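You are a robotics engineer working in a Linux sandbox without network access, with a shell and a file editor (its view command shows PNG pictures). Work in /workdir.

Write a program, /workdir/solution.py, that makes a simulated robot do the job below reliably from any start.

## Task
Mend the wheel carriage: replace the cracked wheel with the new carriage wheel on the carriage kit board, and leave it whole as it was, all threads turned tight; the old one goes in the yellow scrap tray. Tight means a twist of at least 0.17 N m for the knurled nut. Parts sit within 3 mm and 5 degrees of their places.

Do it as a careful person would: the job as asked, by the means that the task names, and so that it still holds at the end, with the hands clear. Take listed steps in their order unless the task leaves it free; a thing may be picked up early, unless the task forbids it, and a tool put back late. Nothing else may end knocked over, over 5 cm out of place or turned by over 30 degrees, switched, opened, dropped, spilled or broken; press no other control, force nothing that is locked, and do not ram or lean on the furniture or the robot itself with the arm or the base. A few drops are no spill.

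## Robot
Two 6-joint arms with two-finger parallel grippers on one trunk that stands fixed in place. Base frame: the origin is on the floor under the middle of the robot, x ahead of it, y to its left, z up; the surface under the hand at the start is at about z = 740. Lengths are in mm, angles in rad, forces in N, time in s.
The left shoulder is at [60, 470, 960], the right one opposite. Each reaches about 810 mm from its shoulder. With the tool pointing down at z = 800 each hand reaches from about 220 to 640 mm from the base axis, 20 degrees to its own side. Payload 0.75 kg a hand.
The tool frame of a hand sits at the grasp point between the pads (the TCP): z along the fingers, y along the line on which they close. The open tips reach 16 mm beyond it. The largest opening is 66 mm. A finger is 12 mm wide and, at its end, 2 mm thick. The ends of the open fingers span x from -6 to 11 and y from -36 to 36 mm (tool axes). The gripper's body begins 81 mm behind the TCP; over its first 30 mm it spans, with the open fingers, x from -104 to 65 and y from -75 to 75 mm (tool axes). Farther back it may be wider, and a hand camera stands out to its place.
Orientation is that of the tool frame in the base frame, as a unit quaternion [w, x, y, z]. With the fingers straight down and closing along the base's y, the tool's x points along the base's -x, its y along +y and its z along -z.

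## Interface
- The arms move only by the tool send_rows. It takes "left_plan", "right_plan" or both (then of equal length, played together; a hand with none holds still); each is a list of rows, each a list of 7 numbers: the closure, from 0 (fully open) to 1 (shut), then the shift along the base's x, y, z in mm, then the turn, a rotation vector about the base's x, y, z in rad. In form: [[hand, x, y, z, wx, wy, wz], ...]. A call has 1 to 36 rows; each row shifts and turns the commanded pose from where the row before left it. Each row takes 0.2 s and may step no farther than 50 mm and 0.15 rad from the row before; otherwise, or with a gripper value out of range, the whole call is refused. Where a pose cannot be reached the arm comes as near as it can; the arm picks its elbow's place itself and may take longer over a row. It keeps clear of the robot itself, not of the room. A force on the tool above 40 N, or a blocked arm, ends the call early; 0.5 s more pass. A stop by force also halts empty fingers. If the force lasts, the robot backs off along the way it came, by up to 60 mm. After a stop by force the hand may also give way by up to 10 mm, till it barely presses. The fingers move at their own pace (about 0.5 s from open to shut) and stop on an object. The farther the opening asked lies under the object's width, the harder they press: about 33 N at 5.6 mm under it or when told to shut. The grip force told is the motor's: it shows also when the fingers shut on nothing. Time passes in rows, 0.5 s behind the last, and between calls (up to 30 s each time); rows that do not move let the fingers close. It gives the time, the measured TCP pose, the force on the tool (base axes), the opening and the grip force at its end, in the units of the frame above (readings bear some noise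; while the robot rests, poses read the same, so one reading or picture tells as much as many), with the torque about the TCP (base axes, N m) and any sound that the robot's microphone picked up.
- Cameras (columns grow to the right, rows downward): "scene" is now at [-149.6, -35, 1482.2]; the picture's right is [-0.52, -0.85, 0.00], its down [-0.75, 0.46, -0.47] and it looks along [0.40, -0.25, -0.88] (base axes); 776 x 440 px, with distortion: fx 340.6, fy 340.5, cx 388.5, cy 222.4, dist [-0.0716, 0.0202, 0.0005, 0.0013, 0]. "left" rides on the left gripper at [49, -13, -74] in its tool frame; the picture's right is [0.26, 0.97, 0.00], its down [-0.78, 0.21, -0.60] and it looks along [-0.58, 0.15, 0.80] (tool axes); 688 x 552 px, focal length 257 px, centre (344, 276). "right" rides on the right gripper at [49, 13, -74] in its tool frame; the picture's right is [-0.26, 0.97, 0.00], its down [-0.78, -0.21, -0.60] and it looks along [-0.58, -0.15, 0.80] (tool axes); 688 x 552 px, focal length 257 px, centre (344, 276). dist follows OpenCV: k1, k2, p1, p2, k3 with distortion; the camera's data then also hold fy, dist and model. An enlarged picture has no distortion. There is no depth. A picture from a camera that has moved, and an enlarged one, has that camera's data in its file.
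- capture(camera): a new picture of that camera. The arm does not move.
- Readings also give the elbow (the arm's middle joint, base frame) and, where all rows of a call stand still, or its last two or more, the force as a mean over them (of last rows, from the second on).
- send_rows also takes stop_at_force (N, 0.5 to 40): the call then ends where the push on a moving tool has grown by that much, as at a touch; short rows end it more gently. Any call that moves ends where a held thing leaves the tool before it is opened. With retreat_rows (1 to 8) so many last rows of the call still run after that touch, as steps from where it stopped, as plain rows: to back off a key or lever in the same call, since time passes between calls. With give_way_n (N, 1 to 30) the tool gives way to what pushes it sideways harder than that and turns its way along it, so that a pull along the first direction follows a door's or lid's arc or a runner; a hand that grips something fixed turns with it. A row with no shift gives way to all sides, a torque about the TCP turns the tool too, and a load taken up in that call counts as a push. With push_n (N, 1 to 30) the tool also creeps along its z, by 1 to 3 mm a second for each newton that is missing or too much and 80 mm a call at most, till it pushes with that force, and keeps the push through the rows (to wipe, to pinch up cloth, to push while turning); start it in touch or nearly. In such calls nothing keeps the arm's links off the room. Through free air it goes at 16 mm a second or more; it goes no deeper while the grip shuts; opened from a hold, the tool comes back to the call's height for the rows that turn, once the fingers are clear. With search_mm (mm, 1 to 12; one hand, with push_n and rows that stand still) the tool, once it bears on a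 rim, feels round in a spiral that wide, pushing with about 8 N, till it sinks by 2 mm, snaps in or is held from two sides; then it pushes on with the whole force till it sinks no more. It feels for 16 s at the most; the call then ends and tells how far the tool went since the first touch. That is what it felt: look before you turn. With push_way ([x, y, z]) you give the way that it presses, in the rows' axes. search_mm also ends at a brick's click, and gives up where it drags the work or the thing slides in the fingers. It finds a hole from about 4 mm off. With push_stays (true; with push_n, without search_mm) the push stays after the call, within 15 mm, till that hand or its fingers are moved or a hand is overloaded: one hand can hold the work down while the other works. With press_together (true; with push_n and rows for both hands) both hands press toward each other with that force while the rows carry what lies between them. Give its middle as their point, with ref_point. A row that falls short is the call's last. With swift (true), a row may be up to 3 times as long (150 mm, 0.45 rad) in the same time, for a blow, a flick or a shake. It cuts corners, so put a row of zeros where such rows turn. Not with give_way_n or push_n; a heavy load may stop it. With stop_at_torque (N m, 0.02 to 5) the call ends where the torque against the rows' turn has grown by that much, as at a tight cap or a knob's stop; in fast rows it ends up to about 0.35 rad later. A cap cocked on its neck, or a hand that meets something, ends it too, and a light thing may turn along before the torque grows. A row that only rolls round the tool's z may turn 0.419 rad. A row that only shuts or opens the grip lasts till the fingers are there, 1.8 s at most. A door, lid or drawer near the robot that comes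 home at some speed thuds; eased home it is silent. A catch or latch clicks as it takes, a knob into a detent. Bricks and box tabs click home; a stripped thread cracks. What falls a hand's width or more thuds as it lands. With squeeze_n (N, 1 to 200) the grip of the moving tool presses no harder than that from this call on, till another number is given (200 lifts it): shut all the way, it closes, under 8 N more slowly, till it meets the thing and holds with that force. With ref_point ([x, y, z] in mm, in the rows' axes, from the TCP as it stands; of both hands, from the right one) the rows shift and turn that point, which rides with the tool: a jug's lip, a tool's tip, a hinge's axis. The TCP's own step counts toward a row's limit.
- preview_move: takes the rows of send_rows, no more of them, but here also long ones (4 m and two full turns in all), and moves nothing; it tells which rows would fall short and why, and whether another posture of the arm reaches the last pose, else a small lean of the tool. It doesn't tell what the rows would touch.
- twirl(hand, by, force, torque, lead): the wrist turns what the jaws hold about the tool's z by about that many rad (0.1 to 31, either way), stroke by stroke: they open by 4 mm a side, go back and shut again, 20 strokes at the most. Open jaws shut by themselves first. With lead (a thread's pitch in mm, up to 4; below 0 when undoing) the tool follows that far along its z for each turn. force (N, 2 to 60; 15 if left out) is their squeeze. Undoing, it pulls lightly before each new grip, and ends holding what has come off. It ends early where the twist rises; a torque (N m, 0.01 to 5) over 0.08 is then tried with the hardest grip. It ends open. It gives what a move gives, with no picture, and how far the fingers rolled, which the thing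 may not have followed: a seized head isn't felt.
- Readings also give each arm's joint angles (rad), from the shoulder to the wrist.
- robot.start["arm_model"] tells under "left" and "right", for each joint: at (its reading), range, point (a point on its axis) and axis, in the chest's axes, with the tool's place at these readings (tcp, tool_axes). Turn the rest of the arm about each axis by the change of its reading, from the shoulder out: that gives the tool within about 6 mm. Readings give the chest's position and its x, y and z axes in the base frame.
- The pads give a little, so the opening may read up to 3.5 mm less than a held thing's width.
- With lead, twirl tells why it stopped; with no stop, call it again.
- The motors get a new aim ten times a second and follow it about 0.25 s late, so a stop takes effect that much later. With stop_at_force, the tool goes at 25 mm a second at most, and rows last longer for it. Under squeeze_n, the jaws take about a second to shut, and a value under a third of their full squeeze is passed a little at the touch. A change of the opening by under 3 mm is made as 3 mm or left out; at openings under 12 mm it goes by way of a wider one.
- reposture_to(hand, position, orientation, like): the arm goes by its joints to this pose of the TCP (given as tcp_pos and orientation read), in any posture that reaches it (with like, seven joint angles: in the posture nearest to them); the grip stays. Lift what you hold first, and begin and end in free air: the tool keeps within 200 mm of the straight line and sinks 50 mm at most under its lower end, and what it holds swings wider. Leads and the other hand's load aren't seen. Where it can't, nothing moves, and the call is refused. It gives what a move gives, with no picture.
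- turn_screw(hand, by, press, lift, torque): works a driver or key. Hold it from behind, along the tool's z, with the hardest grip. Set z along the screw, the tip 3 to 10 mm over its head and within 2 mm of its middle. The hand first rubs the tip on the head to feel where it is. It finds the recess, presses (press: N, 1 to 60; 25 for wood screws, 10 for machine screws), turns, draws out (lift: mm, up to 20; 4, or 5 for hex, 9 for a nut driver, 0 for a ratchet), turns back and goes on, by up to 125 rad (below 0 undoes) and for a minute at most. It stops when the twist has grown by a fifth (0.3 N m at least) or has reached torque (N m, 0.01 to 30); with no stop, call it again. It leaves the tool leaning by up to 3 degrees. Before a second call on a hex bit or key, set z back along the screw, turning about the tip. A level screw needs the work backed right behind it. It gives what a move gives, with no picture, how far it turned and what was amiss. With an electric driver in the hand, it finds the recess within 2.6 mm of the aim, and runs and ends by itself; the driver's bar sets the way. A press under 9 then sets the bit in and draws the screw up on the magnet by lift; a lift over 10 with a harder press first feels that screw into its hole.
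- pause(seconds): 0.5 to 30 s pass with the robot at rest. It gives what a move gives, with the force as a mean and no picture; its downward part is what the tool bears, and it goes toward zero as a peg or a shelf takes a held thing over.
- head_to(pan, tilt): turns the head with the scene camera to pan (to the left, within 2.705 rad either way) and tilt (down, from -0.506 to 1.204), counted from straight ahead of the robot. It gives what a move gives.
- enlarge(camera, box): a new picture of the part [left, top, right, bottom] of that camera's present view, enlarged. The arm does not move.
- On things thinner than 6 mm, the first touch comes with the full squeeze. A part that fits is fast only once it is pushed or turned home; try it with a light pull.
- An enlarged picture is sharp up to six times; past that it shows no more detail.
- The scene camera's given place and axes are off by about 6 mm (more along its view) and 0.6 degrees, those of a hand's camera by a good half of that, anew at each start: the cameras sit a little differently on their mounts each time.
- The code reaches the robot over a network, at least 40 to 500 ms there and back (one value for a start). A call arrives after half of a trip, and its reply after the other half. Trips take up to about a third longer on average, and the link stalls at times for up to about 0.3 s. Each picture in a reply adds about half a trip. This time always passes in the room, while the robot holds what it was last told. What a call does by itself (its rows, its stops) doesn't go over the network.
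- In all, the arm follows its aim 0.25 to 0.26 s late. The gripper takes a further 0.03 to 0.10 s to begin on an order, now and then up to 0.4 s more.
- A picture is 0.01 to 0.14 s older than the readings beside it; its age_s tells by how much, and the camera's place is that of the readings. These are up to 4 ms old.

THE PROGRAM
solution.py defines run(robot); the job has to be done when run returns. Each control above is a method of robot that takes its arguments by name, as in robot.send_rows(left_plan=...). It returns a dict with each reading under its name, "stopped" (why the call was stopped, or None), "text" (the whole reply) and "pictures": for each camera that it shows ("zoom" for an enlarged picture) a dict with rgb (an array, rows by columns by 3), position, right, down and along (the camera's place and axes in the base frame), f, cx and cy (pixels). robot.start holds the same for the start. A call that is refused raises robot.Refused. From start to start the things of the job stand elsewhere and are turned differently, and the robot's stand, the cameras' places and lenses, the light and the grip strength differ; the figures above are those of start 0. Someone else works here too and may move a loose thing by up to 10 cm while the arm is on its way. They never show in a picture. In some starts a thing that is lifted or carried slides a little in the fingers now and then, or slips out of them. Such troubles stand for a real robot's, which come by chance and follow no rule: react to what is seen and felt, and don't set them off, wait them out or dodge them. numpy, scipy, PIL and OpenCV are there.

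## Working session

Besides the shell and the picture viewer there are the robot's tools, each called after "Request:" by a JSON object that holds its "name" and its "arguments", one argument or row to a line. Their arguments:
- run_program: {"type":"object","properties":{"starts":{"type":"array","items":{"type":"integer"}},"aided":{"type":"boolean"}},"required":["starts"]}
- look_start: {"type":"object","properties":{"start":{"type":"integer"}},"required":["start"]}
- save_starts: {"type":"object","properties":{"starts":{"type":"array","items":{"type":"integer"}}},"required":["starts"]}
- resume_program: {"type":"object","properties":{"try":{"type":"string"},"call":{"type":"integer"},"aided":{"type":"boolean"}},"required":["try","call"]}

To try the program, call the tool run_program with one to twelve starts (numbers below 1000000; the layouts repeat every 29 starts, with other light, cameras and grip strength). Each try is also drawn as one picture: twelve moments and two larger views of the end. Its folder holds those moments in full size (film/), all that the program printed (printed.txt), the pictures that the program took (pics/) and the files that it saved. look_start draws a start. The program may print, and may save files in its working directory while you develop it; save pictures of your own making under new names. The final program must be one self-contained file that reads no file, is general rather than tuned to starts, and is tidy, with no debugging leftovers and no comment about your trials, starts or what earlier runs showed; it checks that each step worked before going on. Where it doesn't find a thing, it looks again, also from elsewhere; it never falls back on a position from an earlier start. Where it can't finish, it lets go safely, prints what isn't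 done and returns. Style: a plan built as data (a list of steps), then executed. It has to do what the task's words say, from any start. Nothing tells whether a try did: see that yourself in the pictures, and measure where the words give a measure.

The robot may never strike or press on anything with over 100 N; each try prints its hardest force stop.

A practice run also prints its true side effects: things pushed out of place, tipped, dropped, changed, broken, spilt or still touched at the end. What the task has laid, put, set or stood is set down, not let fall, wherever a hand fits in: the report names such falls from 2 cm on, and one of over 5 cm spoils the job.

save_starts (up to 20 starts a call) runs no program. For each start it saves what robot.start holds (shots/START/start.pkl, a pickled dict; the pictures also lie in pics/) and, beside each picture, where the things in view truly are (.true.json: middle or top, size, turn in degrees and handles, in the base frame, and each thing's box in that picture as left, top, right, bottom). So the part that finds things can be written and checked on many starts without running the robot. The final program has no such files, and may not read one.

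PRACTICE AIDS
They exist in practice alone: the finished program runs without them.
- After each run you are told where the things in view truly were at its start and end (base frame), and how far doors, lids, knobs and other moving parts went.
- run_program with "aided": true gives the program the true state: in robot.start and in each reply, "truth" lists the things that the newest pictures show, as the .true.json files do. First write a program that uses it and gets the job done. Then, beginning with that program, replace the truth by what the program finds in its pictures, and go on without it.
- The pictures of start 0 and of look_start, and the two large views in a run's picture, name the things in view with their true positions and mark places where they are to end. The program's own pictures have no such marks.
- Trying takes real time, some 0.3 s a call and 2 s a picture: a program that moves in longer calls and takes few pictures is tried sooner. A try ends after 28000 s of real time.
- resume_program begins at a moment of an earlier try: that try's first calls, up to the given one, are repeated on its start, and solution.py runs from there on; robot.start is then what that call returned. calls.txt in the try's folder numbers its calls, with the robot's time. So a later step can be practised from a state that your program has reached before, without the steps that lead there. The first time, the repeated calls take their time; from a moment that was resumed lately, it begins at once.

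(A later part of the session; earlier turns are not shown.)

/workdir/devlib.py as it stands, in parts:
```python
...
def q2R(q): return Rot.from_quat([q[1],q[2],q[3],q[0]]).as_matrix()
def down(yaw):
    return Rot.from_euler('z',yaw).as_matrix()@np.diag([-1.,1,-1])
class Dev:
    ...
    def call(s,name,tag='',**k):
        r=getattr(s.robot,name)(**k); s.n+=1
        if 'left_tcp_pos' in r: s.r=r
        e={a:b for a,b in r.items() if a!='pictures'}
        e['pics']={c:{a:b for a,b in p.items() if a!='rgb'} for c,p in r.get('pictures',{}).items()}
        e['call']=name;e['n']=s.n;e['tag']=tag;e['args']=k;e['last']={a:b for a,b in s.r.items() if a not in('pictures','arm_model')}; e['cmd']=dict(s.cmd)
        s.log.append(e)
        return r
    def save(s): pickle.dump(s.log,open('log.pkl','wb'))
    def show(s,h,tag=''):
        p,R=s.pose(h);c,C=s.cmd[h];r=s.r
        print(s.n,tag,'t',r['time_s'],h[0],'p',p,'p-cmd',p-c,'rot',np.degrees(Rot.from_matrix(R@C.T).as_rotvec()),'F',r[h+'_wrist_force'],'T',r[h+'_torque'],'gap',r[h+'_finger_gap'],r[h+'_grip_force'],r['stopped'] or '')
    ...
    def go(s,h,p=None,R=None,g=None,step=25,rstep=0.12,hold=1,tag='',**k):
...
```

View /workdir/v/a.png

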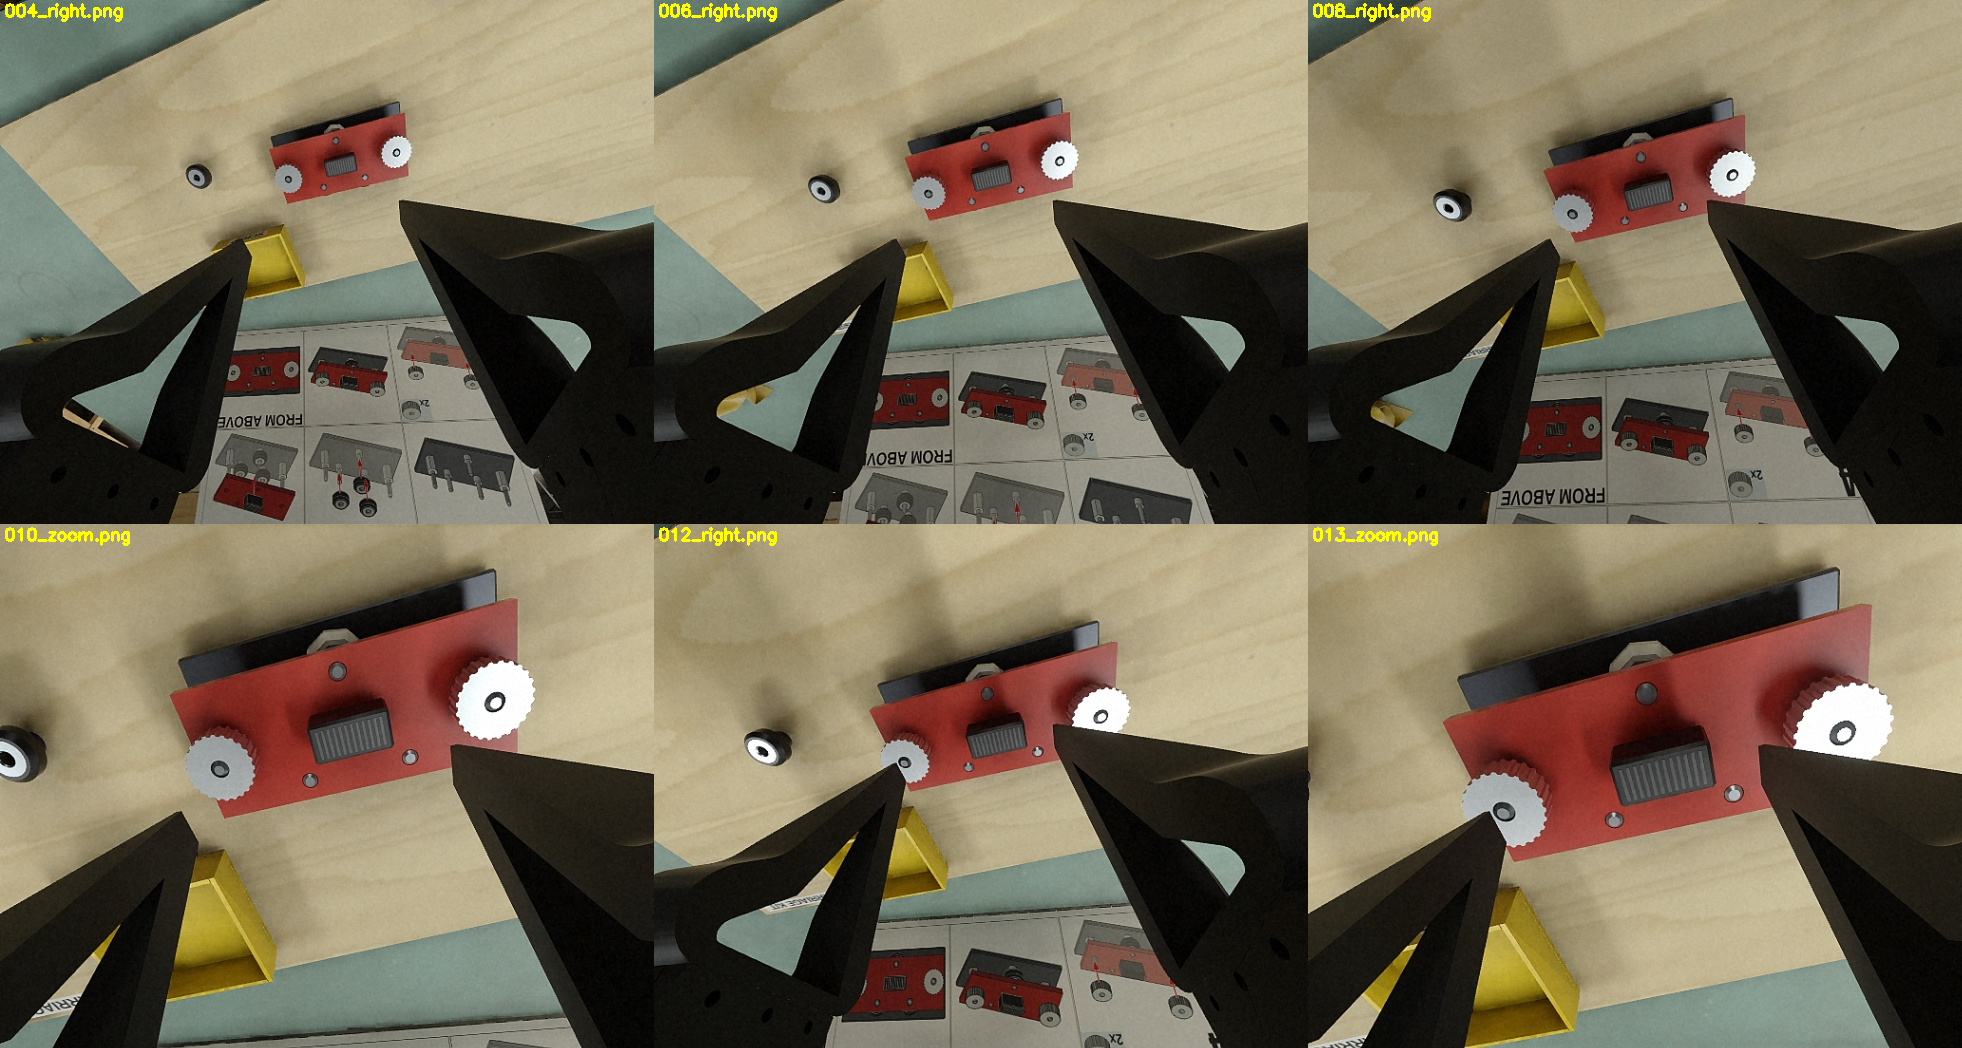

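View /workdir/v/b.png

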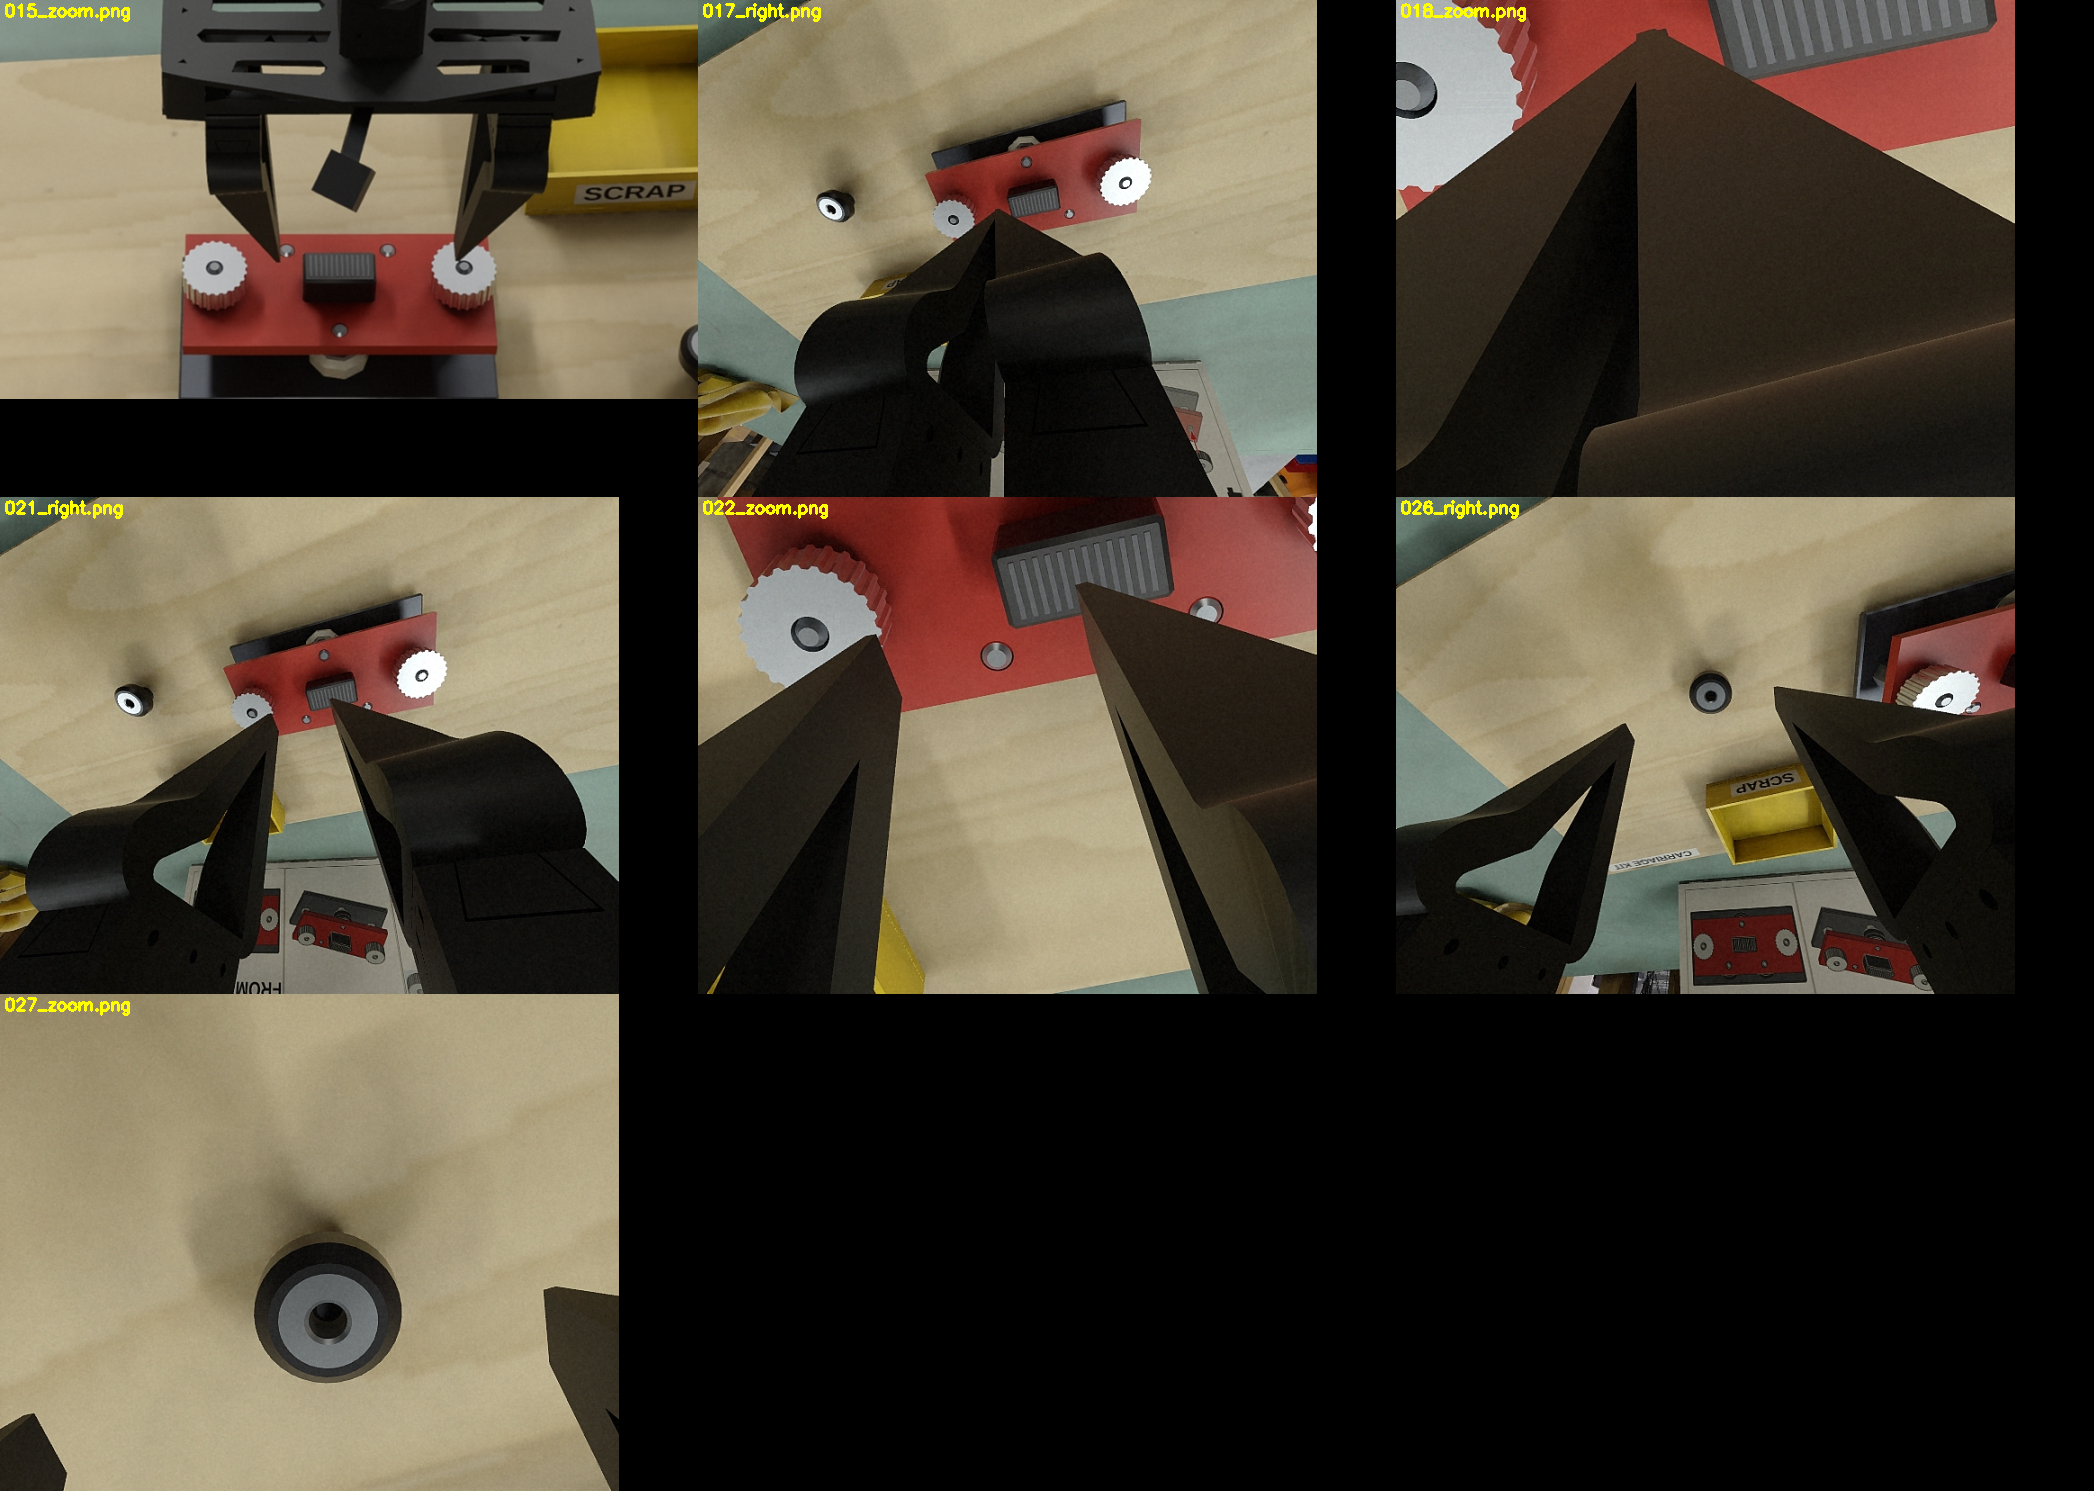

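```bash
cd /workdir; cat > kin.py <<'E'
import numpy as np
from scipy.spatial.transform import Rotation as Rot
J6=[0,1,3,4,5,6]
def rv(w): return Rot.from_rotvec(w).as_matrix()
def vr(R): return Rot.from_matrix(R).as_rotvec()
class Kin:
    def __init__(s,start,h):
        m=start['arm_model'][h]; C=np.array(start['chest axes']).T; o=np.array(start['chest position'])
        s.at=np.array(m['at'])[J6]; s.pt=(np.array(m['point'])@C.T+o)[J6]; s.ax=(np.array(m['axis'])@C.T)[J6]
        s.ax/=np.linalg.norm(s.ax,axis=1)[:,None]
        s.p0=C@np.array(m['tcp'])+o; s.R0=Rot.from_matrix(C@np.array(m['tool_axes']).T).as_matrix(); s.rng=np.array(m['range'])[J6]
    def fk(s,q):
        R=np.eye(3);t=np.zeros(3);A=[];P=[]
        for i in range(6):
            A.append(R@s.ax[i]);P.append(R@s.pt[i]+t)
            Q=rv(s.ax[i]*(q[i]-s.at[i])); t=R@(s.pt[i]-Q@s.pt[i])+t; R=R@Q
        p=R@s.p0+t;A=np.array(A)
        J=np.vstack([np.cross(A,p-np.array(P)).T,A.T])
        return p,R@s.R0,J
    def ik(s,p,R,q):
        q=np.array(q,float)
        for _ in range(30):
            a,A,J=s.fk(q); e=np.r_[p-a,vr(R@A.T)]
            if np.abs(e[:3]).max()<1e-3 and np.abs(e[3:]).max()<1e-6: break
            d=np.linalg.solve(J,e); q+=d*min(1,0.3/np.abs(d).max())
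        return q
E
cat > an1.py <<'E'
import pickle,sys
from kin import *
from devlib import q2R
np.set_printoptions(precision=1,suppress=True,linewidth=200,sign=' ',floatmode='fixed')
L=pickle.load(open(sys.argv[1]+'/log.pkl','rb')); st=pickle.load(open(f'shots/{sys.argv[2]}/start.pkl','rb'))
h=sys.argv[3];K=Kin(st,h);pq=None
for e in L:
    if e['call'] not in('send_rows','pause'): continue
    q=np.array(e[h+'_joint angles'])[J6]; p,R,J=K.fk(q)
    qm=K.ik(np.array(e[h+'_tcp_pos']),q2R(e[h+'_orientation']),q); qc=K.ik(*e['cmd'][h],q)
    tau=J.T@np.r_[np.array(e[h+'_wrist_force'])/1000*1000,np.array(e[h+'_torque'])*1000]/1000
    print(e['n'],'fkerr',p-e[h+'_tcp_pos'],'dq',(qm-(qm if pq is None else pq))*1000,'lag',(qc-qm)*1000,'tau*10',tau*10); pq=qm
E
python3 an1.py runs/004_start26 26 right
```

```text
1 fkerr [ 0.1  0.1  0.1] dq [ 0.0  0.0  0.0  0.0  0.0  0.0] lag [-0.2 -0.2 -0.0 -0.3  3.1 -0.2] tau*10 [-2.2 -3.3 -5.8 -1.4 -2.0 -0.1]
2 fkerr [-0.3  0.3  0.2] dq [ 252.2  620.1 -649.0   -5.1   13.6  250.4] lag [ -0.6  16.3 -44.3   4.0  25.9   3.4] tau*10 [-8.9  5.3 17.3 -3.3 14.7 -0.7]
4 fkerr [-0.4 -0.1 -0.6] dq [  -0.5   18.2  115.7    2.2 -147.1   -0.4] lag [ -0.1  15.8 -24.8   1.8  20.1   3.6] tau*10 [  1.4 -12.7 -10.4   0.5  -2.8  -0.6]
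6 fkerr [ 0.1  0.1  0.2] dq [   1.2   28.1   76.2   -1.7 -105.4    1.8] lag [ -1.3  23.3 -30.2   3.6  19.3   1.8] tau*10 [ -3.2 -20.6 -16.2  -0.6  -4.2  -0.4]
9 fkerr [-0.2 -0.3 -0.4] dq [ -0.0  40.5  34.5  -0.1 -74.9   0.2] lag [ -1.3  19.3 -28.9   3.6  22.0   1.5] tau*10 [ -4.7 -13.6  -9.8  -2.2  -2.1  -0.6]
14 fkerr [ 0.1  0.4  0.2] dq [  0.0  -0.2 -38.2  -1.1  84.5   0.2] lag [ -1.3 -17.0 -26.5   4.7   9.8   1.4] tau*10 [ 1.4 14.2  7.2  0.7 -0.9 -0.2]
17 fkerr [ 0.3 -0.1 -0.1] dq [  0.3  -5.5   1.7  -2.4 -10.2  -1.0] lag [ -1.6 -11.5 -28.2   7.1  19.9   2.4] tau*10 [ -0.5   5.0 -12.6   0.1 -13.3  -0.0]
20 fkerr [ 0.2  0.0  0.2] dq [-166.9 -392.1  665.3    5.4 -282.9 -160.1] lag [ -4.7 -12.0  -0.3   1.7   2.4  -7.6] tau*10 [  1.6   2.5 -19.9   0.7 -14.0   0.6]
21 fkerr [ 0.2  0.4  0.3] dq [   0.2   70.3   42.4   -1.9 -133.9    1.4] lag [-4.9 13.3 -2.0  3.6  0.1 -9.2] tau*10 [  2.0 -14.1 -11.6   1.0  -1.8   0.7]
24 fkerr [-0.3  0.1 -0.5] dq [-1.0  0.3  1.6  1.8 -0.5 -2.2] lag [-5.5 14.7 -6.8  1.8  2.0 -8.7] tau*10 [  2.1 -12.6 -10.4   1.1  -1.9   0.3]
25 fkerr [ 0.3 -0.2  0.4] dq [-0.5  3.2 -0.2 -0.0 -0.2 -2.5] lag [-6.7 13.3 -9.9  1.8  3.7 -7.8] tau*10 [ 3.0 -5.6  0.2  1.4  2.5  0.5]
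26 fkerr [ 0.4  0.3  0.7] dq [-2.7  1.0 -0.5 -0.0  2.3 -0.7] lag [ -5.6  14.2 -12.7   1.8   2.8  -8.8] tau*10 [ 4.6 -8.0  2.5  1.7  4.5  0.1]
27 fkerr [ 0.0 -0.1 -0.3] dq [-1.0 -0.1  0.7  0.0 -0.5 -1.0] lag [ -6.3  16.1 -16.7   1.8   4.8  -9.4] tau*10 [ 4.8 -6.0  5.7  2.0  5.2  0.7]
28 fkerr [ 0.2 -0.1  0.0] dq [-0.8  4.4 -0.7 -1.9  0.5  0.4] lag [ -7.1  13.5 -19.3   3.7   5.9 -11.4] tau*10 [  0.8   2.3  12.4   1.0   6.7   0.8]
29 fkerr [-0.2  0.2 -0.2] dq [-0.8  2.8 -0.4 -0.0  0.4 -0.8] lag [ -7.9  12.5 -22.3   3.7   7.0 -12.2] tau*10 [  6.2   6.5  19.6   2.2  10.0   0.1]
30 fkerr [ 0.1 -0.3  0.2] dq [-2.7  0.9 -2.1 -0.0  1.2 -2.7] lag [ -6.8  13.4 -23.5   3.7   7.3 -11.2] tau*10 [  6.4   6.8  23.0   2.1  12.0   0.0]
31 fkerr [ 0.5  0.2  0.6] dq [-0.2  0.3 -1.0  0.0  0.7 -0.2] lag [ -8.3  14.9 -25.9   3.7   8.1 -12.6] tau*10 [ 3.1 -0.8 17.2  1.7 11.0  0.7]
32 fkerr [ 0.2  0.1  0.5] dq [-0.3  0.5 -1.4  0.0  0.8 -0.3] lag [ -6.3  12.6 -21.2   3.7   5.8 -10.7] tau*10 [  2.2   4.4  19.4   0.7  10.5   0.1]
33 fkerr [-0.0 -0.0  0.5] dq [-0.2  0.5 -1.0  0.0  0.4 -0.2] lag [ -4.5  10.2 -16.8   3.7   3.8  -8.9] tau*10 [  1.5   1.5  12.0   0.8   7.1   0.3]
34 fkerr [ 0.2  0.3 -0.0] dq [-0.8 -0.7  0.9  1.8 -1.6 -2.0] lag [ -2.1   9.1 -14.4   1.9   3.9  -5.2] tau*10 [ 2.2 -0.2  5.0  0.5  3.5 -0.2]
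35 fkerr [ 0.1  0.2  0.1] dq [ 0.0  0.2  0.1  0.0 -3.1 -0.0] lag [ -0.4   7.1 -11.2   1.8   5.5  -3.6] tau*10 [ 2.9 -2.0 -3.8  0.9 -1.3  0.1]
36 fkerr [ 0.1  0.3  0.2] dq [-0.2  0.0  0.4  0.0 -0.4 -0.2] lag [ 1.4  5.2 -8.2  1.8  4.4 -1.7] tau*10 [-4.0 -2.5 -2.1 -2.1 -0.9 -0.2]
37 fkerr [ 0.2  0.3  0.2] dq [ 0.8  0.5 -0.9 -1.9  1.8  2.0] lag [ 2.2  2.9 -4.0  3.7  1.1 -2.1] tau*10 [  0.2  -3.2 -10.1  -0.1  -5.8  -0.3]
38 fkerr [-0.0  0.0 -0.1] dq [-0.0 -0.7  2.0 -0.0 -1.4 -0.0] lag [ 3.9  1.8 -2.8  3.7  1.0 -0.4] tau*10 [ -1.9  -5.2 -13.6  -1.5  -6.9  -1.1]
39 fkerr [-0.1 -0.1 -0.2] dq [ 0.1  0.1  3.3 -0.0 -0.6  2.2] lag [ 5.4 -0.1 -2.8  3.7  0.2 -1.0] tau*10 [ -3.6  -5.2 -15.8  -2.7  -7.7  -1.1]
40 fkerr [-0.2 -0.6 -0.5] dq [-0.0 -0.5  6.5  1.8 -4.6 -1.2] lag [ 7.1 -1.4 -6.1  1.9  3.3  1.9] tau*10 [ -1.3  -5.2 -19.1  -1.4  -9.8  -0.7]
41 fkerr [ 0.3 -0.1  0.4] dq [ 0.1 -0.8  6.7 -0.0 -3.1  2.1] lag [ 8.7 -2.4 -9.6  2.0  4.9  1.4] tau*10 [ -1.2  -0.1 -20.4  -1.3 -12.8  -0.7]
```

```bash
cd /workdir; cat > e2.py <<'E'
def run(robot):
    d=Dev(robot)
    h='right'
    d.call('pause',seconds=2); d.show(h)
    d.go(h,[380,-120,880],down(0),hold=3)
    for i in range(3): d.call('pause',seconds=4); d.show(h,'pause')
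    for v,n in (([0,0,3],8),([0,0,-3],12),([0,0,3],4)):
        for i in range(n):
            c,C=d.cmd[h]; d.go(h,c+v,hold=3,tag=str(v))
    for i in range(3): d.call('pause',seconds=4); d.show(h,'pause')
    for v,n in (([2,0,0],7),([-2,0,0],14),([2,0,0],7)):
        for i in range(n):
            c,C=d.cmd[h]; d.go(h,c+v,hold=3,tag=str(v))
    for i in range(4): d.go(h,hold=3,tag='still')
    d.save()
E
cat devlib.py e2.py > solution.py
```

```text
(no output)
```

Request:
{"name": "run_program", "arguments": {
  "starts": [26]
}}

```text
start 26: the program ran to its end; ended at 130 s after 64 calls; force stops 0; side effects: none; picture: runs/005_start26/film.png
truly, at the start (base frame, mm): carriage plate middle [376.0, -31.0, 776.0], turned -90.0 degrees; carriage wheel middle [359.0, -176.0, 766.0], turned -86.0 degrees; carriage cover middle [376.0, -31.0, 789.0], turned -90.0 degrees; knurled nut middle [376.0, 17.0, 792.0], turned -90.0 degrees; knurled nut middle [376.0, -79.0, 792.0], turned -90.0 degrees; cracked wheel middle [357.0, -31.0, 772.0], turned -90.0 degrees; yellow scrap tray top [477.0, -155.0, 756.0], turned -87.0 degrees; scrap tray middle [477.0, -155.0, 765.0], turned -87.0 degrees; carriage kit board middle [390.0, -34.0, 752.0], turned -86.0 degrees
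truly, at the end (base frame, mm): carriage plate middle [376.0, -31.0, 776.0], turned -90.0 degrees; carriage wheel middle [359.0, -176.0, 766.0], turned -86.0 degrees; carriage cover middle [376.0, -31.0, 789.0], turned -90.0 degrees; knurled nut middle [376.0, 17.0, 792.0], turned -90.0 degrees; knurled nut middle [376.0, -79.0, 792.0], turned -90.0 degrees; cracked wheel middle [357.0, -31.0, 772.0], turned -90.0 degrees; yellow scrap tray top [477.0, -155.0, 756.0], turned -87.0 degrees; scrap tray middle [477.0, -155.0, 765.0], turned -87.0 degrees; carriage kit board middle [390.0, -34.0, 752.0], turned -86.0 degrees; leaflet middle [724.0, -86.0, 873.0], turned -96.0 degrees
 -8.9] rot [-0.57  0.46 -0.11] F [6.5, 6.0, -0.7] T [-0.05, 0.07, 0.03] gap 66.0 0.2 
49 [-2, 0, 0] t 104.1 r p [ 374.6 -123.6  871.7] p-cmd [ 0.6 -3.6 -8.3] rot [-0.57  0.46 -0.11] F [5.6, 5.4, -1.9] T [-0.01, 0.09, 0.04] gap 66.0 0.1 
50 [-2, 0, 0] t 105.8 r p [ 372.4 -124.2  872.2] p-cmd [ 0.4 -4.2 -7.8] rot [-0.57  0.46 -0.11] F [5.3, 3.9, -2.3] T [-0.02, 0.09, 0.05] gap 66.0 0.1 
51 [-2, 0, 0] t 107.4 r p [ 370.5 -123.9  872.6] p-cmd [ 0.5 -3.9 -7.4] rot [-0.57  0.46 -0.11] F [6.6, 5.5, -1.6] T [-0.03, 0.04, 0.06] gap 66.0 0.1 
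52 [-2, 0, 0] t 109.1 r p [ 367.8 -123.4  872.1] p-cmd [-0.2 -3.4 -7.9] rot [-0.57  0.46 -0.11] F [5.7, 5.9, -0.2] T [-0.05, 0.06, 0.01] gap 66.0 0.0 
53 [-2, 0, 0] t 110.8 r p [ 366.3 -124.   873.1] p-cmd [ 0.3 -4.  -6.9] rot [-0.57  0.46 -0.11] F [6.4, 5.9, -1.2] T [-0.03, 0.08, 0.06] gap 66.0 0.0 
54 [2, 0, 0] t 112.5 r p [ 366.3 -124.   873.2] p-cmd [-1.7 -4.  -6.8] rot [-0.46  0.46 -0.11] F [2.1, 2.3, -1.0] T [0.0, 0.08, -0.04] gap 66.0 0.0 
55 [2, 0, 0] t 114.2 r p [ 366.3 -124.1  873.4] p-cmd [-3.7 -4.1 -6.6] rot [-0.57  0.46 -0.11] F [-1.1, -0.3, -1.0] T [0.08, -0.04, -0.03] gap 66.0 0.0 
56 [2, 0, 0] t 115.8 r p [ 366.5 -124.   874.3] p-cmd [-5.5 -4.  -5.7] rot [-0.57  0.46  0.  ] F [-3.0, -2.7, -1.2] T [0.11, -0.03, -0.05] gap 66.0 0.0 
57 [2, 0, 0] t 117.5 r p [ 368.5 -121.7  877.8] p-cmd [-5.5 -1.7 -2.2] rot [-0.23  0.23  0.11] F [-5.9, -4.4, -0.8] T [0.09, -0.04, -0.07] gap 66.0 0.0 
58 [2, 0, 0] t 119.2 r p [ 370.2 -122.5  878.3] p-cmd [-5.8 -2.5 -1.7] rot [-0.23  0.23  0.11] F [-5.4, -5.0, -0.5] T [0.09, -0.04, -0.07] gap 66.0 0.0 
59 [2, 0, 0] t 120.9 r p [ 372.9 -122.3  878.7] p-cmd [-5.1 -2.3 -1.3] rot [-0.11  0.11  0.11] F [-5.3, -4.9, 0.2] T [0.05, -0.02, -0.1] gap 66.0 0.2 
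60 [2, 0, 0] t 122.6 r p [ 374.8 -121.7  878.2] p-cmd [-5.2 -1.7 -1.8] rot [-0.23  0.11  0.11] F [-6.0, -6.0, -1.1] T [0.07, -0.01, -0.06] gap 66.0 0.1 
61 still t 124.2 r p [ 375.1 -121.6  878.4] p-cmd [-4.9 -1.6 -1.6] rot [-0.11  0.11  0.11] F [-4.6, -4.4, 0.0] T [0.08, -0.05, -0.04] gap 66.0 0.0 
62 still t 126.0 r p [ 375.3 -121.7  878.6] p-cmd [-4.7 -1.7 -1.4] rot [-0.11  0.11  0.11] F [-4.1, -4.3, -0.4] T [0.06, -0.04, -0.06] gap 66.0 0.0 
63 still t 127.6 r p [ 375.5 -121.6  878.7] p-cmd [-4.5 -1.6 -1.3] rot [-0.11  0.    0.  ] F [-4.3, -4.5, -0.5] T [0.06, -0.01, -0.07] gap 66.0 0.1 
64 still t 129.3 r p [ 375.8 -121.5  878.7] p-cmd [-4.2 -1.5 -1.3] rot [-0.11  0.    0.  ] F [-4.0, -3.4, 0.3] T [0.05, -0.03, -0.06] gap 66.0 0.0
```

```bash
cd /workdir; cat > an2.py <<'E'
import pickle,sys
from kin import *
from devlib import q2R
import matplotlib; matplotlib.use('Agg'); import matplotlib.pyplot as plt
L=pickle.load(open(sys.argv[1]+'/log.pkl','rb')); st=pickle.load(open(f'shots/{sys.argv[2]}/start.pkl','rb'))
h=sys.argv[3];K=Kin(st,h);D=[]
for e in L[1:]:
    if e['call'] not in('send_rows','pause'): continue
    q=np.array(e[h+'_joint angles'])[J6]; p,R,J=K.fk(q)
    qm=K.ik(np.array(e[h+'_tcp_pos']),q2R(e[h+'_orientation']),q); qc=K.ik(*e['cmd'][h],q)
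    tau=J.T@np.r_[np.array(e[h+'_wrist_force']),np.array(e[h+'_torque'])*1000]/1000
    D.append(np.r_[qm,qc,tau,q])
D=np.array(D)
f,a=plt.subplots(4,2,figsize=(15,11))
for i,j in enumerate([0,1,2,4]):
    a[i,0].plot((D[:,j]-D[0,6+j])*1e3,'.-');a[i,0].plot((D[:,6+j]-D[0,6+j])*1e3,'.-');a[i,0].grid()
    a[i,1].plot((D[:,6+j]-D[:,j])*1e3,-D[:,12+j],'.-');a[i,1].grid()
plt.tight_layout();plt.savefig('v/a.png',dpi=80)
E
python3 an2.py runs/005_start26 26 right || python3 an1.py runs/005_start26 26 right | cut -d' ' -f1,9- | sed 's/.*dq/dq/'
```

```text
dq [ 0.0  0.0  0.0  0.0  0.0  0.0] lag [ 0.0 -0.0 -0.3 -0.3  3.1  0.0] tau*10 [-0.0 -0.4 -4.5 -0.7 -2.8  0.0]
2 [ 125.7  418.7  -70.9    0.7 -355.3  122.8] lag [  9.4  10.3 -19.7  -1.9  -0.4  14.2] tau*10 [-0.6  4.1 18.4 -0.5 12.4 -0.4]
3  0.7 -1.9 -0.1 -1.6  1.2] lag [  8.3   9.6 -17.8  -1.8   1.2  12.9] tau*10 [-5.9  3.3 16.6 -2.7 11.1 -0.8]
4 [ 1.2  0.1 -1.3 -1.6 -0.2  1.8] lag [  7.1   9.5 -16.5  -0.2   1.4  11.1] tau*10 [ 1.4  1.6 12.2  0.2  8.8 -0.7]
5  0.7 -1.1  1.5 -1.0 -0.7] lag [  7.2   8.8 -15.4  -1.7   2.4  11.9] tau*10 [ 2.0 -0.8  7.7  0.6  6.5 -0.8]
6 0.1  0.5 -1.3  0.2  6.4  0.1] lag [  7.1   4.4 -18.3  -1.9   4.1  11.8] tau*10 [ 1.9  5.1 11.2  0.8  5.5 -0.3]
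7 0.3  0.3 -3.4  0.2  8.7  0.2] lag [  6.8   0.2 -19.2  -2.1   3.5  11.6] tau*10 [-3.1 10.1 16.9 -1.2  7.6 -0.4]
8 0.2 -0.1 -6.3 -1.4 10.7  0.8] lag [  6.6  -3.4 -17.3  -0.8   0.9  10.9] tau*10 [-0.2 12.7 17.3 -0.3  6.9 -0.1]
9 0.7 -0.7 -2.8  0.0  3.5  0.7] lag [  5.9  -6.4 -19.0  -0.8   5.6  10.1] tau*10 [ 1.0 12.7 16.3 -0.5  6.1 -1.0]
dq [ 0.1  0.4 -7.8  0.3 15.8 -0.0] lag [  5.8 -10.4 -15.8  -1.1  -2.0  10.2] tau*10 [-2.1 11.1  9.7 -0.9  1.8 -0.3]
dq [ 0.2 -1.1 -6.5 -0.1  4.7  0.3] lag [  5.5 -12.9 -14.1  -1.0   1.5   9.9] tau*10 [-2.0 10.8  5.7 -1.0 -0.4 -0.7]
12 0.4 -0.4 -1.1  0.1  4.3  0.4] lag [  5.1 -16.0 -17.8  -1.1   5.5   9.5] tau*10 [ 0.2 13.3  7.7 -0.1 -0.8 -0.5]
13 0.1 -1.3 -4.9  0.1  9.0  0.1] lag [  5.0 -18.1 -17.8  -1.2   4.8   9.4] tau*10 [ 0.0 15.6 12.5 -0.3  1.8 -0.4]
14 0.3 -1.0  0.1 -0.2 -4.8  0.4] lag [  4.6 -13.7 -13.0  -1.0   1.2   9.0] tau*10 [-2.0 15.0 10.2 -0.6  0.9 -0.2]
15 [ -0.1  -1.1   0.6  -0.4 -10.8   0.0] lag [ 4.8 -9.2 -8.8 -0.6  3.8  9.0] tau*10 [-0.8  3.9 -8.4 -0.9 -7.7 -0.3]
16 [ 1.0  1.8 -2.7 -0.2 -4.7  1.1] lag [ 3.8 -7.4 -1.4 -0.3  0.3  7.9] tau*10 [ -1.3  -7.2 -13.7  -0.9  -6.7  -0.8]
17 [ -0.7  -0.9   5.0   1.2 -11.3  -1.1] lag [ 4.5 -2.9 -1.8 -1.6  3.4  9.0] tau*10 [ -1.5  -7.5 -12.1  -0.4  -5.3  -0.1]
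dq [ 0.7 -1.0  9.2 -1.6 -9.6  1.2] lag [ 3.8  1.7 -6.5  0.0  4.8  7.8] tau*10 [ -3.9 -13.4 -17.2  -1.9  -6.6  -0.5]
19 [-0.3 -0.5  2.0  1.2 -8.6 -0.7] lag [ 4.1  6.0 -4.1 -1.2  5.2  8.5] tau*10 [ -4.2 -14.4 -13.1  -2.2  -3.0  -0.9]
20  1.2  3.8 -1.6 -6.3  1.2] lag [ 3.5  8.7 -3.6  0.4  3.4  7.3] tau*10 [ -1.1 -10.8 -10.3  -0.7  -2.4  -0.2]
21 0.3  4.5  2.4 -0.0 -6.9  0.3] lag [ 3.2  8.1 -1.9  0.4  2.3  7.0] tau*10 [ -0.5 -14.2 -11.0  -0.6  -1.4  -0.4]
22 [  0.2   2.7   7.2  -0.0 -10.0   0.2] lag [ 3.0  9.3 -5.1  0.4  4.3  6.9] tau*10 [  1.1 -10.8 -10.9   0.2  -2.7  -0.1]
23  5.0  2.6 -0.0 -7.6  0.6] lag [ 2.4  8.3 -3.7  0.4  3.9  6.3] tau*10 [-3.2 -8.9 -9.8 -1.2 -2.9 -0.5]
dq [ -1.0   4.2   7.2   1.6 -10.1  -1.7] lag [ 3.4  8.1 -7.1 -1.2  6.1  7.9] tau*10 [  1.2 -10.1 -12.8   0.3  -5.0  -0.0]
25 [ 0.1  6.2 -0.8  0.0 -5.4  0.1] lag [ 3.4  6.1 -2.6 -1.2  3.6  7.9] tau*10 [ 0.3 -4.5 -0.5  0.3  1.9 -0.2]
26 [ 0.8  0.1  0.6 -1.3  6.5  1.3] lag [ 2.6  1.9 -6.9  0.0  5.0  6.6] tau*10 [ 1.1 -1.5 -1.5  0.4 -1.1 -0.1]
27 [-0.2  0.7 -1.1  0.5 11.7 -0.3] lag [ 2.8 -2.9 -9.6 -0.5  1.2  6.9] tau*10 [ 0.5  4.1  8.1  0.0  3.7 -0.1]
28 [-0.6 -1.0 -0.8  0.2  7.4 -0.7] lag [  3.3  -5.9 -12.8  -0.7   1.8   7.6] tau*10 [-0.7 11.0 17.6 -0.1  7.7 -0.1]
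dq [ 0.4  1.2 -5.3  0.2  9.8  0.3] lag [  3.0 -11.1 -11.5  -1.0   0.0   7.3] tau*10 [-2.8 15.4 20.2 -1.3  7.9 -0.3]
30 [ 0.3 -2.8 -0.3 -0.2 -2.5  0.4] lag [  2.6  -8.3 -11.2  -0.7   2.5   6.9] tau*10 [-3.2  8.5 10.0 -1.6  3.6 -0.1]
31 -0.2 -2.6 -0.1 -0.0  0.0] lag [ 2.7 -8.1 -8.6 -0.6  2.6  6.9] tau*10 [ 1.7  6.6  5.5  0.6  0.8 -0.2]
32 [ 1.1 -1.7 -0.0 -0.1 -1.1 -0.9] lag [ 1.6 -6.4 -8.6 -0.5  3.7  7.8] tau*10 [-3.0  3.4  2.8 -1.5  0.5 -0.3]
33 [-0.2 -0.1 -0.6 -0.0  0.7 -0.2] lag [ -1.3  -2.1 -15.3  -0.5   6.1   4.8] tau*10 [  0.9   4.8  10.0   0.1   5.1   0.0]
34 -0.4 -1.5 -0.0  1.9 -0.6] lag [ -3.8   2.7 -21.2  -0.5   7.3   2.4] tau*10 [  0.3  13.4  25.1   0.5  12.4   0.7]
35 [-1.8  0.9 -4.8 -0.0  3.9 -1.8] lag [ -5.0   6.1 -23.9  -0.5   6.5   1.1] tau*10 [  3.8  12.6  23.8   1.9  11.8   0.4]
36 0.9 -5.1 -0.2  1.4 -4.6] lag [ -3.4   9.6 -26.3  -0.3   8.2   2.7] tau*10 [  4.3  10.0  24.2   1.9  13.3   0.5]
37 [ -3.4   5.2 -11.5   1.4   4.8  -3.9] lag [ -3.0   8.9 -22.5  -1.7   6.6   3.6] tau*10 [-1.4  8.1 24.9  0.1 14.8  0.6]
38 4.0 -7.9 -0.0  4.0 -3.6] lag [ -2.4   9.4 -22.2  -1.7   5.9   4.2] tau*10 [  4.3   8.3  24.3   2.5  14.2   0.8]
39 [-2.6  3.9 -6.3 -0.0  2.5 -2.6] lag [ -2.8  10.0 -23.7  -1.7   6.7   3.8] tau*10 [  5.9  11.2  25.6   2.5  14.0   0.5]
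40 [ 0.4 -0.3  0.2 -1.5 -1.3  3.0] lag [ -0.3   5.8 -16.1  -0.1   4.7   3.8] tau*10 [-4.3  0.4  8.0 -1.9  6.2 -0.1]
dq [-0.6  0.6 -0.6  1.5 -1.4 -1.1] lag [ 3.3  0.8 -7.8 -1.6  2.8  7.9] tau*10 [ 2.4 -7.1 -9.9  0.9 -4.1 -0.7]
42 0.7 -0.3  9.6 -1.5 -7.8  1.2] lag [ 5.7 -3.3 -9.8 -0.1  7.4  9.8] tau*10 [ -1.3  -1.8 -10.1  -0.7  -6.7  -0.2]
43 [ 1.2  0.1  7.4 -1.4 -3.2  3.8] lag [ 7.5 -7.8 -9.6  1.2  7.5  9.1] tau*10 [ -3.5  -4.7 -19.9  -2.1 -12.2  -0.8]
44 2.4 -0.9  1.2  0.0 -0.3  2.4] lag [  8.2 -11.3  -3.4   1.2   4.7   9.7] tau*10 [ -1.8  -1.3 -16.9  -1.3 -11.6  -0.8]
45 [ 0.7 -0.8  7.6  1.6 -5.4  0.0] lag [ 10.6 -14.8  -3.5  -0.4   7.0  12.8] tau*10 [ -4.1  -0.8 -18.5  -2.1 -13.2  -0.6]
46 [ 5.3 -5.0 11.9  0.1 -6.9  7.3] lag [  8.4 -14.1  -8.0  -0.4  10.8   8.6] tau*10 [ -2.7   0.9 -20.9  -0.7 -15.6  -0.7]
47 3.7 -4.2  5.0  0.1 -0.9  5.6] lag [  7.9 -14.2  -5.7  -0.5   8.6   6.1] tau*10 [ -3.8   0.7 -20.6  -1.2 -15.2  -0.4]
48 [ 3.5 -5.6 11.8 -1.4 -4.8  4.0] lag [  7.5 -12.9 -10.3   0.9  10.4   5.2] tau*10 [ -3.2  -3.7 -25.6  -1.3 -16.8  -0.3]
49 -4.9  6.2  0.1 -1.3  4.9] lag [  5.8 -12.2  -9.4   0.9   8.8   3.4] tau*10 [ -2.0   2.7 -19.2  -0.5 -14.9  -0.4]
50 2.6 -6.6  9.6  0.0 -2.9  2.6] lag [  6.3  -9.7 -11.9   0.8   8.8   4.0] tau*10 [ -5.6   5.8 -13.9  -2.1 -12.2  -0.5]
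51 3.4 -3.8  5.0  0.1 -1.2  3.4] lag [  6.1 -10.1  -9.8   0.8   7.1   3.8] tau*10 [ -5.2   0.5 -22.7  -2.4 -16.5  -0.6]
52 [ 5.0 -3.7  8.1  0.1 -4.4  5.0] lag [  4.2 -10.5 -11.0   0.7   8.7   2.0] tau*10 [ -1.5  -5.5 -25.3  -0.6 -15.6  -0.1]
dq [ 1.6 -5.8  6.3  0.0 -0.5  1.5] lag [  5.9  -8.8 -10.4   0.7   6.3   3.6] tau*10 [ -3.5  -1.2 -24.1  -1.5 -16.6  -0.6]
54 [-0.6 -1.1  1.4  1.4 -1.9 -1.2] lag [  3.3  -3.6 -18.7  -0.8  11.0   1.6] tau*10 [-0.6  2.4 -6.9  0.6 -5.7  0.4]
dq [ 0.4  0.4 -1.4 -1.4  2.5  1.0] lag [ -0.4   0.1 -24.3   0.7  11.4  -2.7] tau*10 [ 2.6  4.6  4.9  1.5  1.0  0.3]
dq [-0.2 -0.6 -2.2 -0.0  2.9 -2.2] lag [ -3.4   4.9 -29.1   0.7  11.5  -3.7] tau*10 [  1.6   8.0  15.2   1.5   7.0   0.5]
57 [ -0.4   0.2 -13.1   1.1   5.8  -2.8] lag [ -6.2   8.9 -23.1  -0.4   8.6  -4.1] tau*10 [  6.2   8.7  24.3   3.3  13.4   0.7]
58 [-3.9  1.0 -3.5 -0.0  2.5 -3.8] lag [ -5.5  12.1 -26.8  -0.3   9.0  -3.4] tau*10 [  2.5   7.4  23.9   1.8  13.7   0.7]
59  3.8 -7.9 -0.2  1.3 -3.9] lag [ -4.7  12.6 -26.2  -0.2  10.8  -2.6] tau*10 [  2.1   4.4  21.9   1.8  13.9   1.0]
60 -1.6   7.0 -10.1  -1.5   4.6  -1.0] lag [ -6.2   9.9 -23.4   1.3   9.2  -4.7] tau*10 [  1.4  11.5  29.4   1.4  16.3   0.6]
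dq [-0.9 -0.3 -0.2  1.5 -1.0 -1.5] lag [ -5.3  10.2 -23.3  -0.2  10.2  -3.3] tau*10 [  1.8   4.2  19.2   1.2  11.8   0.4]
62 [-0.5 -0.1 -0.6 -0.0  0.7 -0.5] lag [ -4.9  10.3 -22.7  -0.2   9.5  -2.8] tau*10 [  0.1   6.0  19.2   0.6  11.1   0.6]
63 0.5 -0.3  0.2 -1.6 -1.2  3.1] lag [ -5.3  10.6 -22.9   1.5  10.7  -5.9] tau*10 [  0.0   6.9  20.6   0.9  11.9   0.7]
64  0.9 -1.5  0.0  0.6 -0.3] lag [ -5.0   9.8 -21.4   1.5  10.1  -5.6] tau*10 [  2.6   2.3  15.1   1.6   9.8   0.6]Traceback (most recent call last):
  File "/workdir/an2.py", line 4, in <module>
    import matplotlib; matplotlib.use('Agg'); import matplotlib.pyplot as plt
    ^^^^^^^^^^^^^^^^^
ModuleNotFoundError: No module named 'matplotlib'
```

```bash
cd /workdir
cat > vis.py <<'E'
import numpy as np, cv2, json
from scipy.spatial.transform import Rotation as Rot
def rv(w): return Rot.from_rotvec(w).as_matrix()
def vr(R): return Rot.from_matrix(R).as_rotvec()
def pose(p=(0,0,0),R=None):
    T=np.eye(4); T[:3,3]=p
    if R is not None: T[:3,:3]=R
    return T
def inv(T): return pose(-T[:3,:3].T@T[:3,3],T[:3,:3].T)
def at(T,P): return np.asarray(P,float)@T[:3,:3].T+T[:3,3]
def rz(a): return rv([0,0,a])
class View:
    def __init__(s,p):
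        s.rgb=np.asarray(p['rgb'])[...,:3]; s.f=p['f']; s.c=np.array([p['cx'],p['cy']])
        s.T=pose(p['position'],Rot.from_matrix(np.array([p['right'],p['down'],p['along']]).T).as_matrix())
        s.img=cv2.GaussianBlur(s.rgb.astype(np.float32),(0,0),0.8)
    def px(s,Pc): return s.c-0.5+s.f*Pc[...,:2]/Pc[...,2:]
    def ray(s,uv):
        d=(np.asarray(uv,float)+0.5-s.c)/s.f
        return np.concatenate([d,np.ones(d.shape[:-1]+(1,))],-1)
def load(f):
    p=json.load(open(f[:-4]+'.json')); p['rgb']=cv2.imread(f)[...,::-1].copy(); return View(p)
E
cat > an3.py <<'E'
from vis import *
import sys
f=sys.argv[1]; x0,y0,x1,y1=map(int,sys.argv[2:6]); k=int(sys.argv[6])
im=cv2.imread(f)[y0:y1,x0:x1]; im=cv2.resize(im,None,fx=k,fy=k,interpolation=cv2.INTER_CUBIC)
if len(sys.argv)>7: im=(255*(im/255.)**float(sys.argv[7])).astype(np.uint8)
cv2.imwrite('v/a.png',im)
E
python3 an3.py runs/004_start26/pics/010_zoom.png 160 30 600 320 3 0.8; cat runs/004_start26/pics/010_zoom.json
```

```text
{"position": [325.3, -20.6, 937.6], "right": [0.2522, 0.9676, 0.0112], "down": [0.7697, -0.2077, 0.6037], "along": [0.5865, -0.1438, -0.7971], "f": 441.8, "cx": 344.0, "cy": 344.8, "age_s": 0.036}
```

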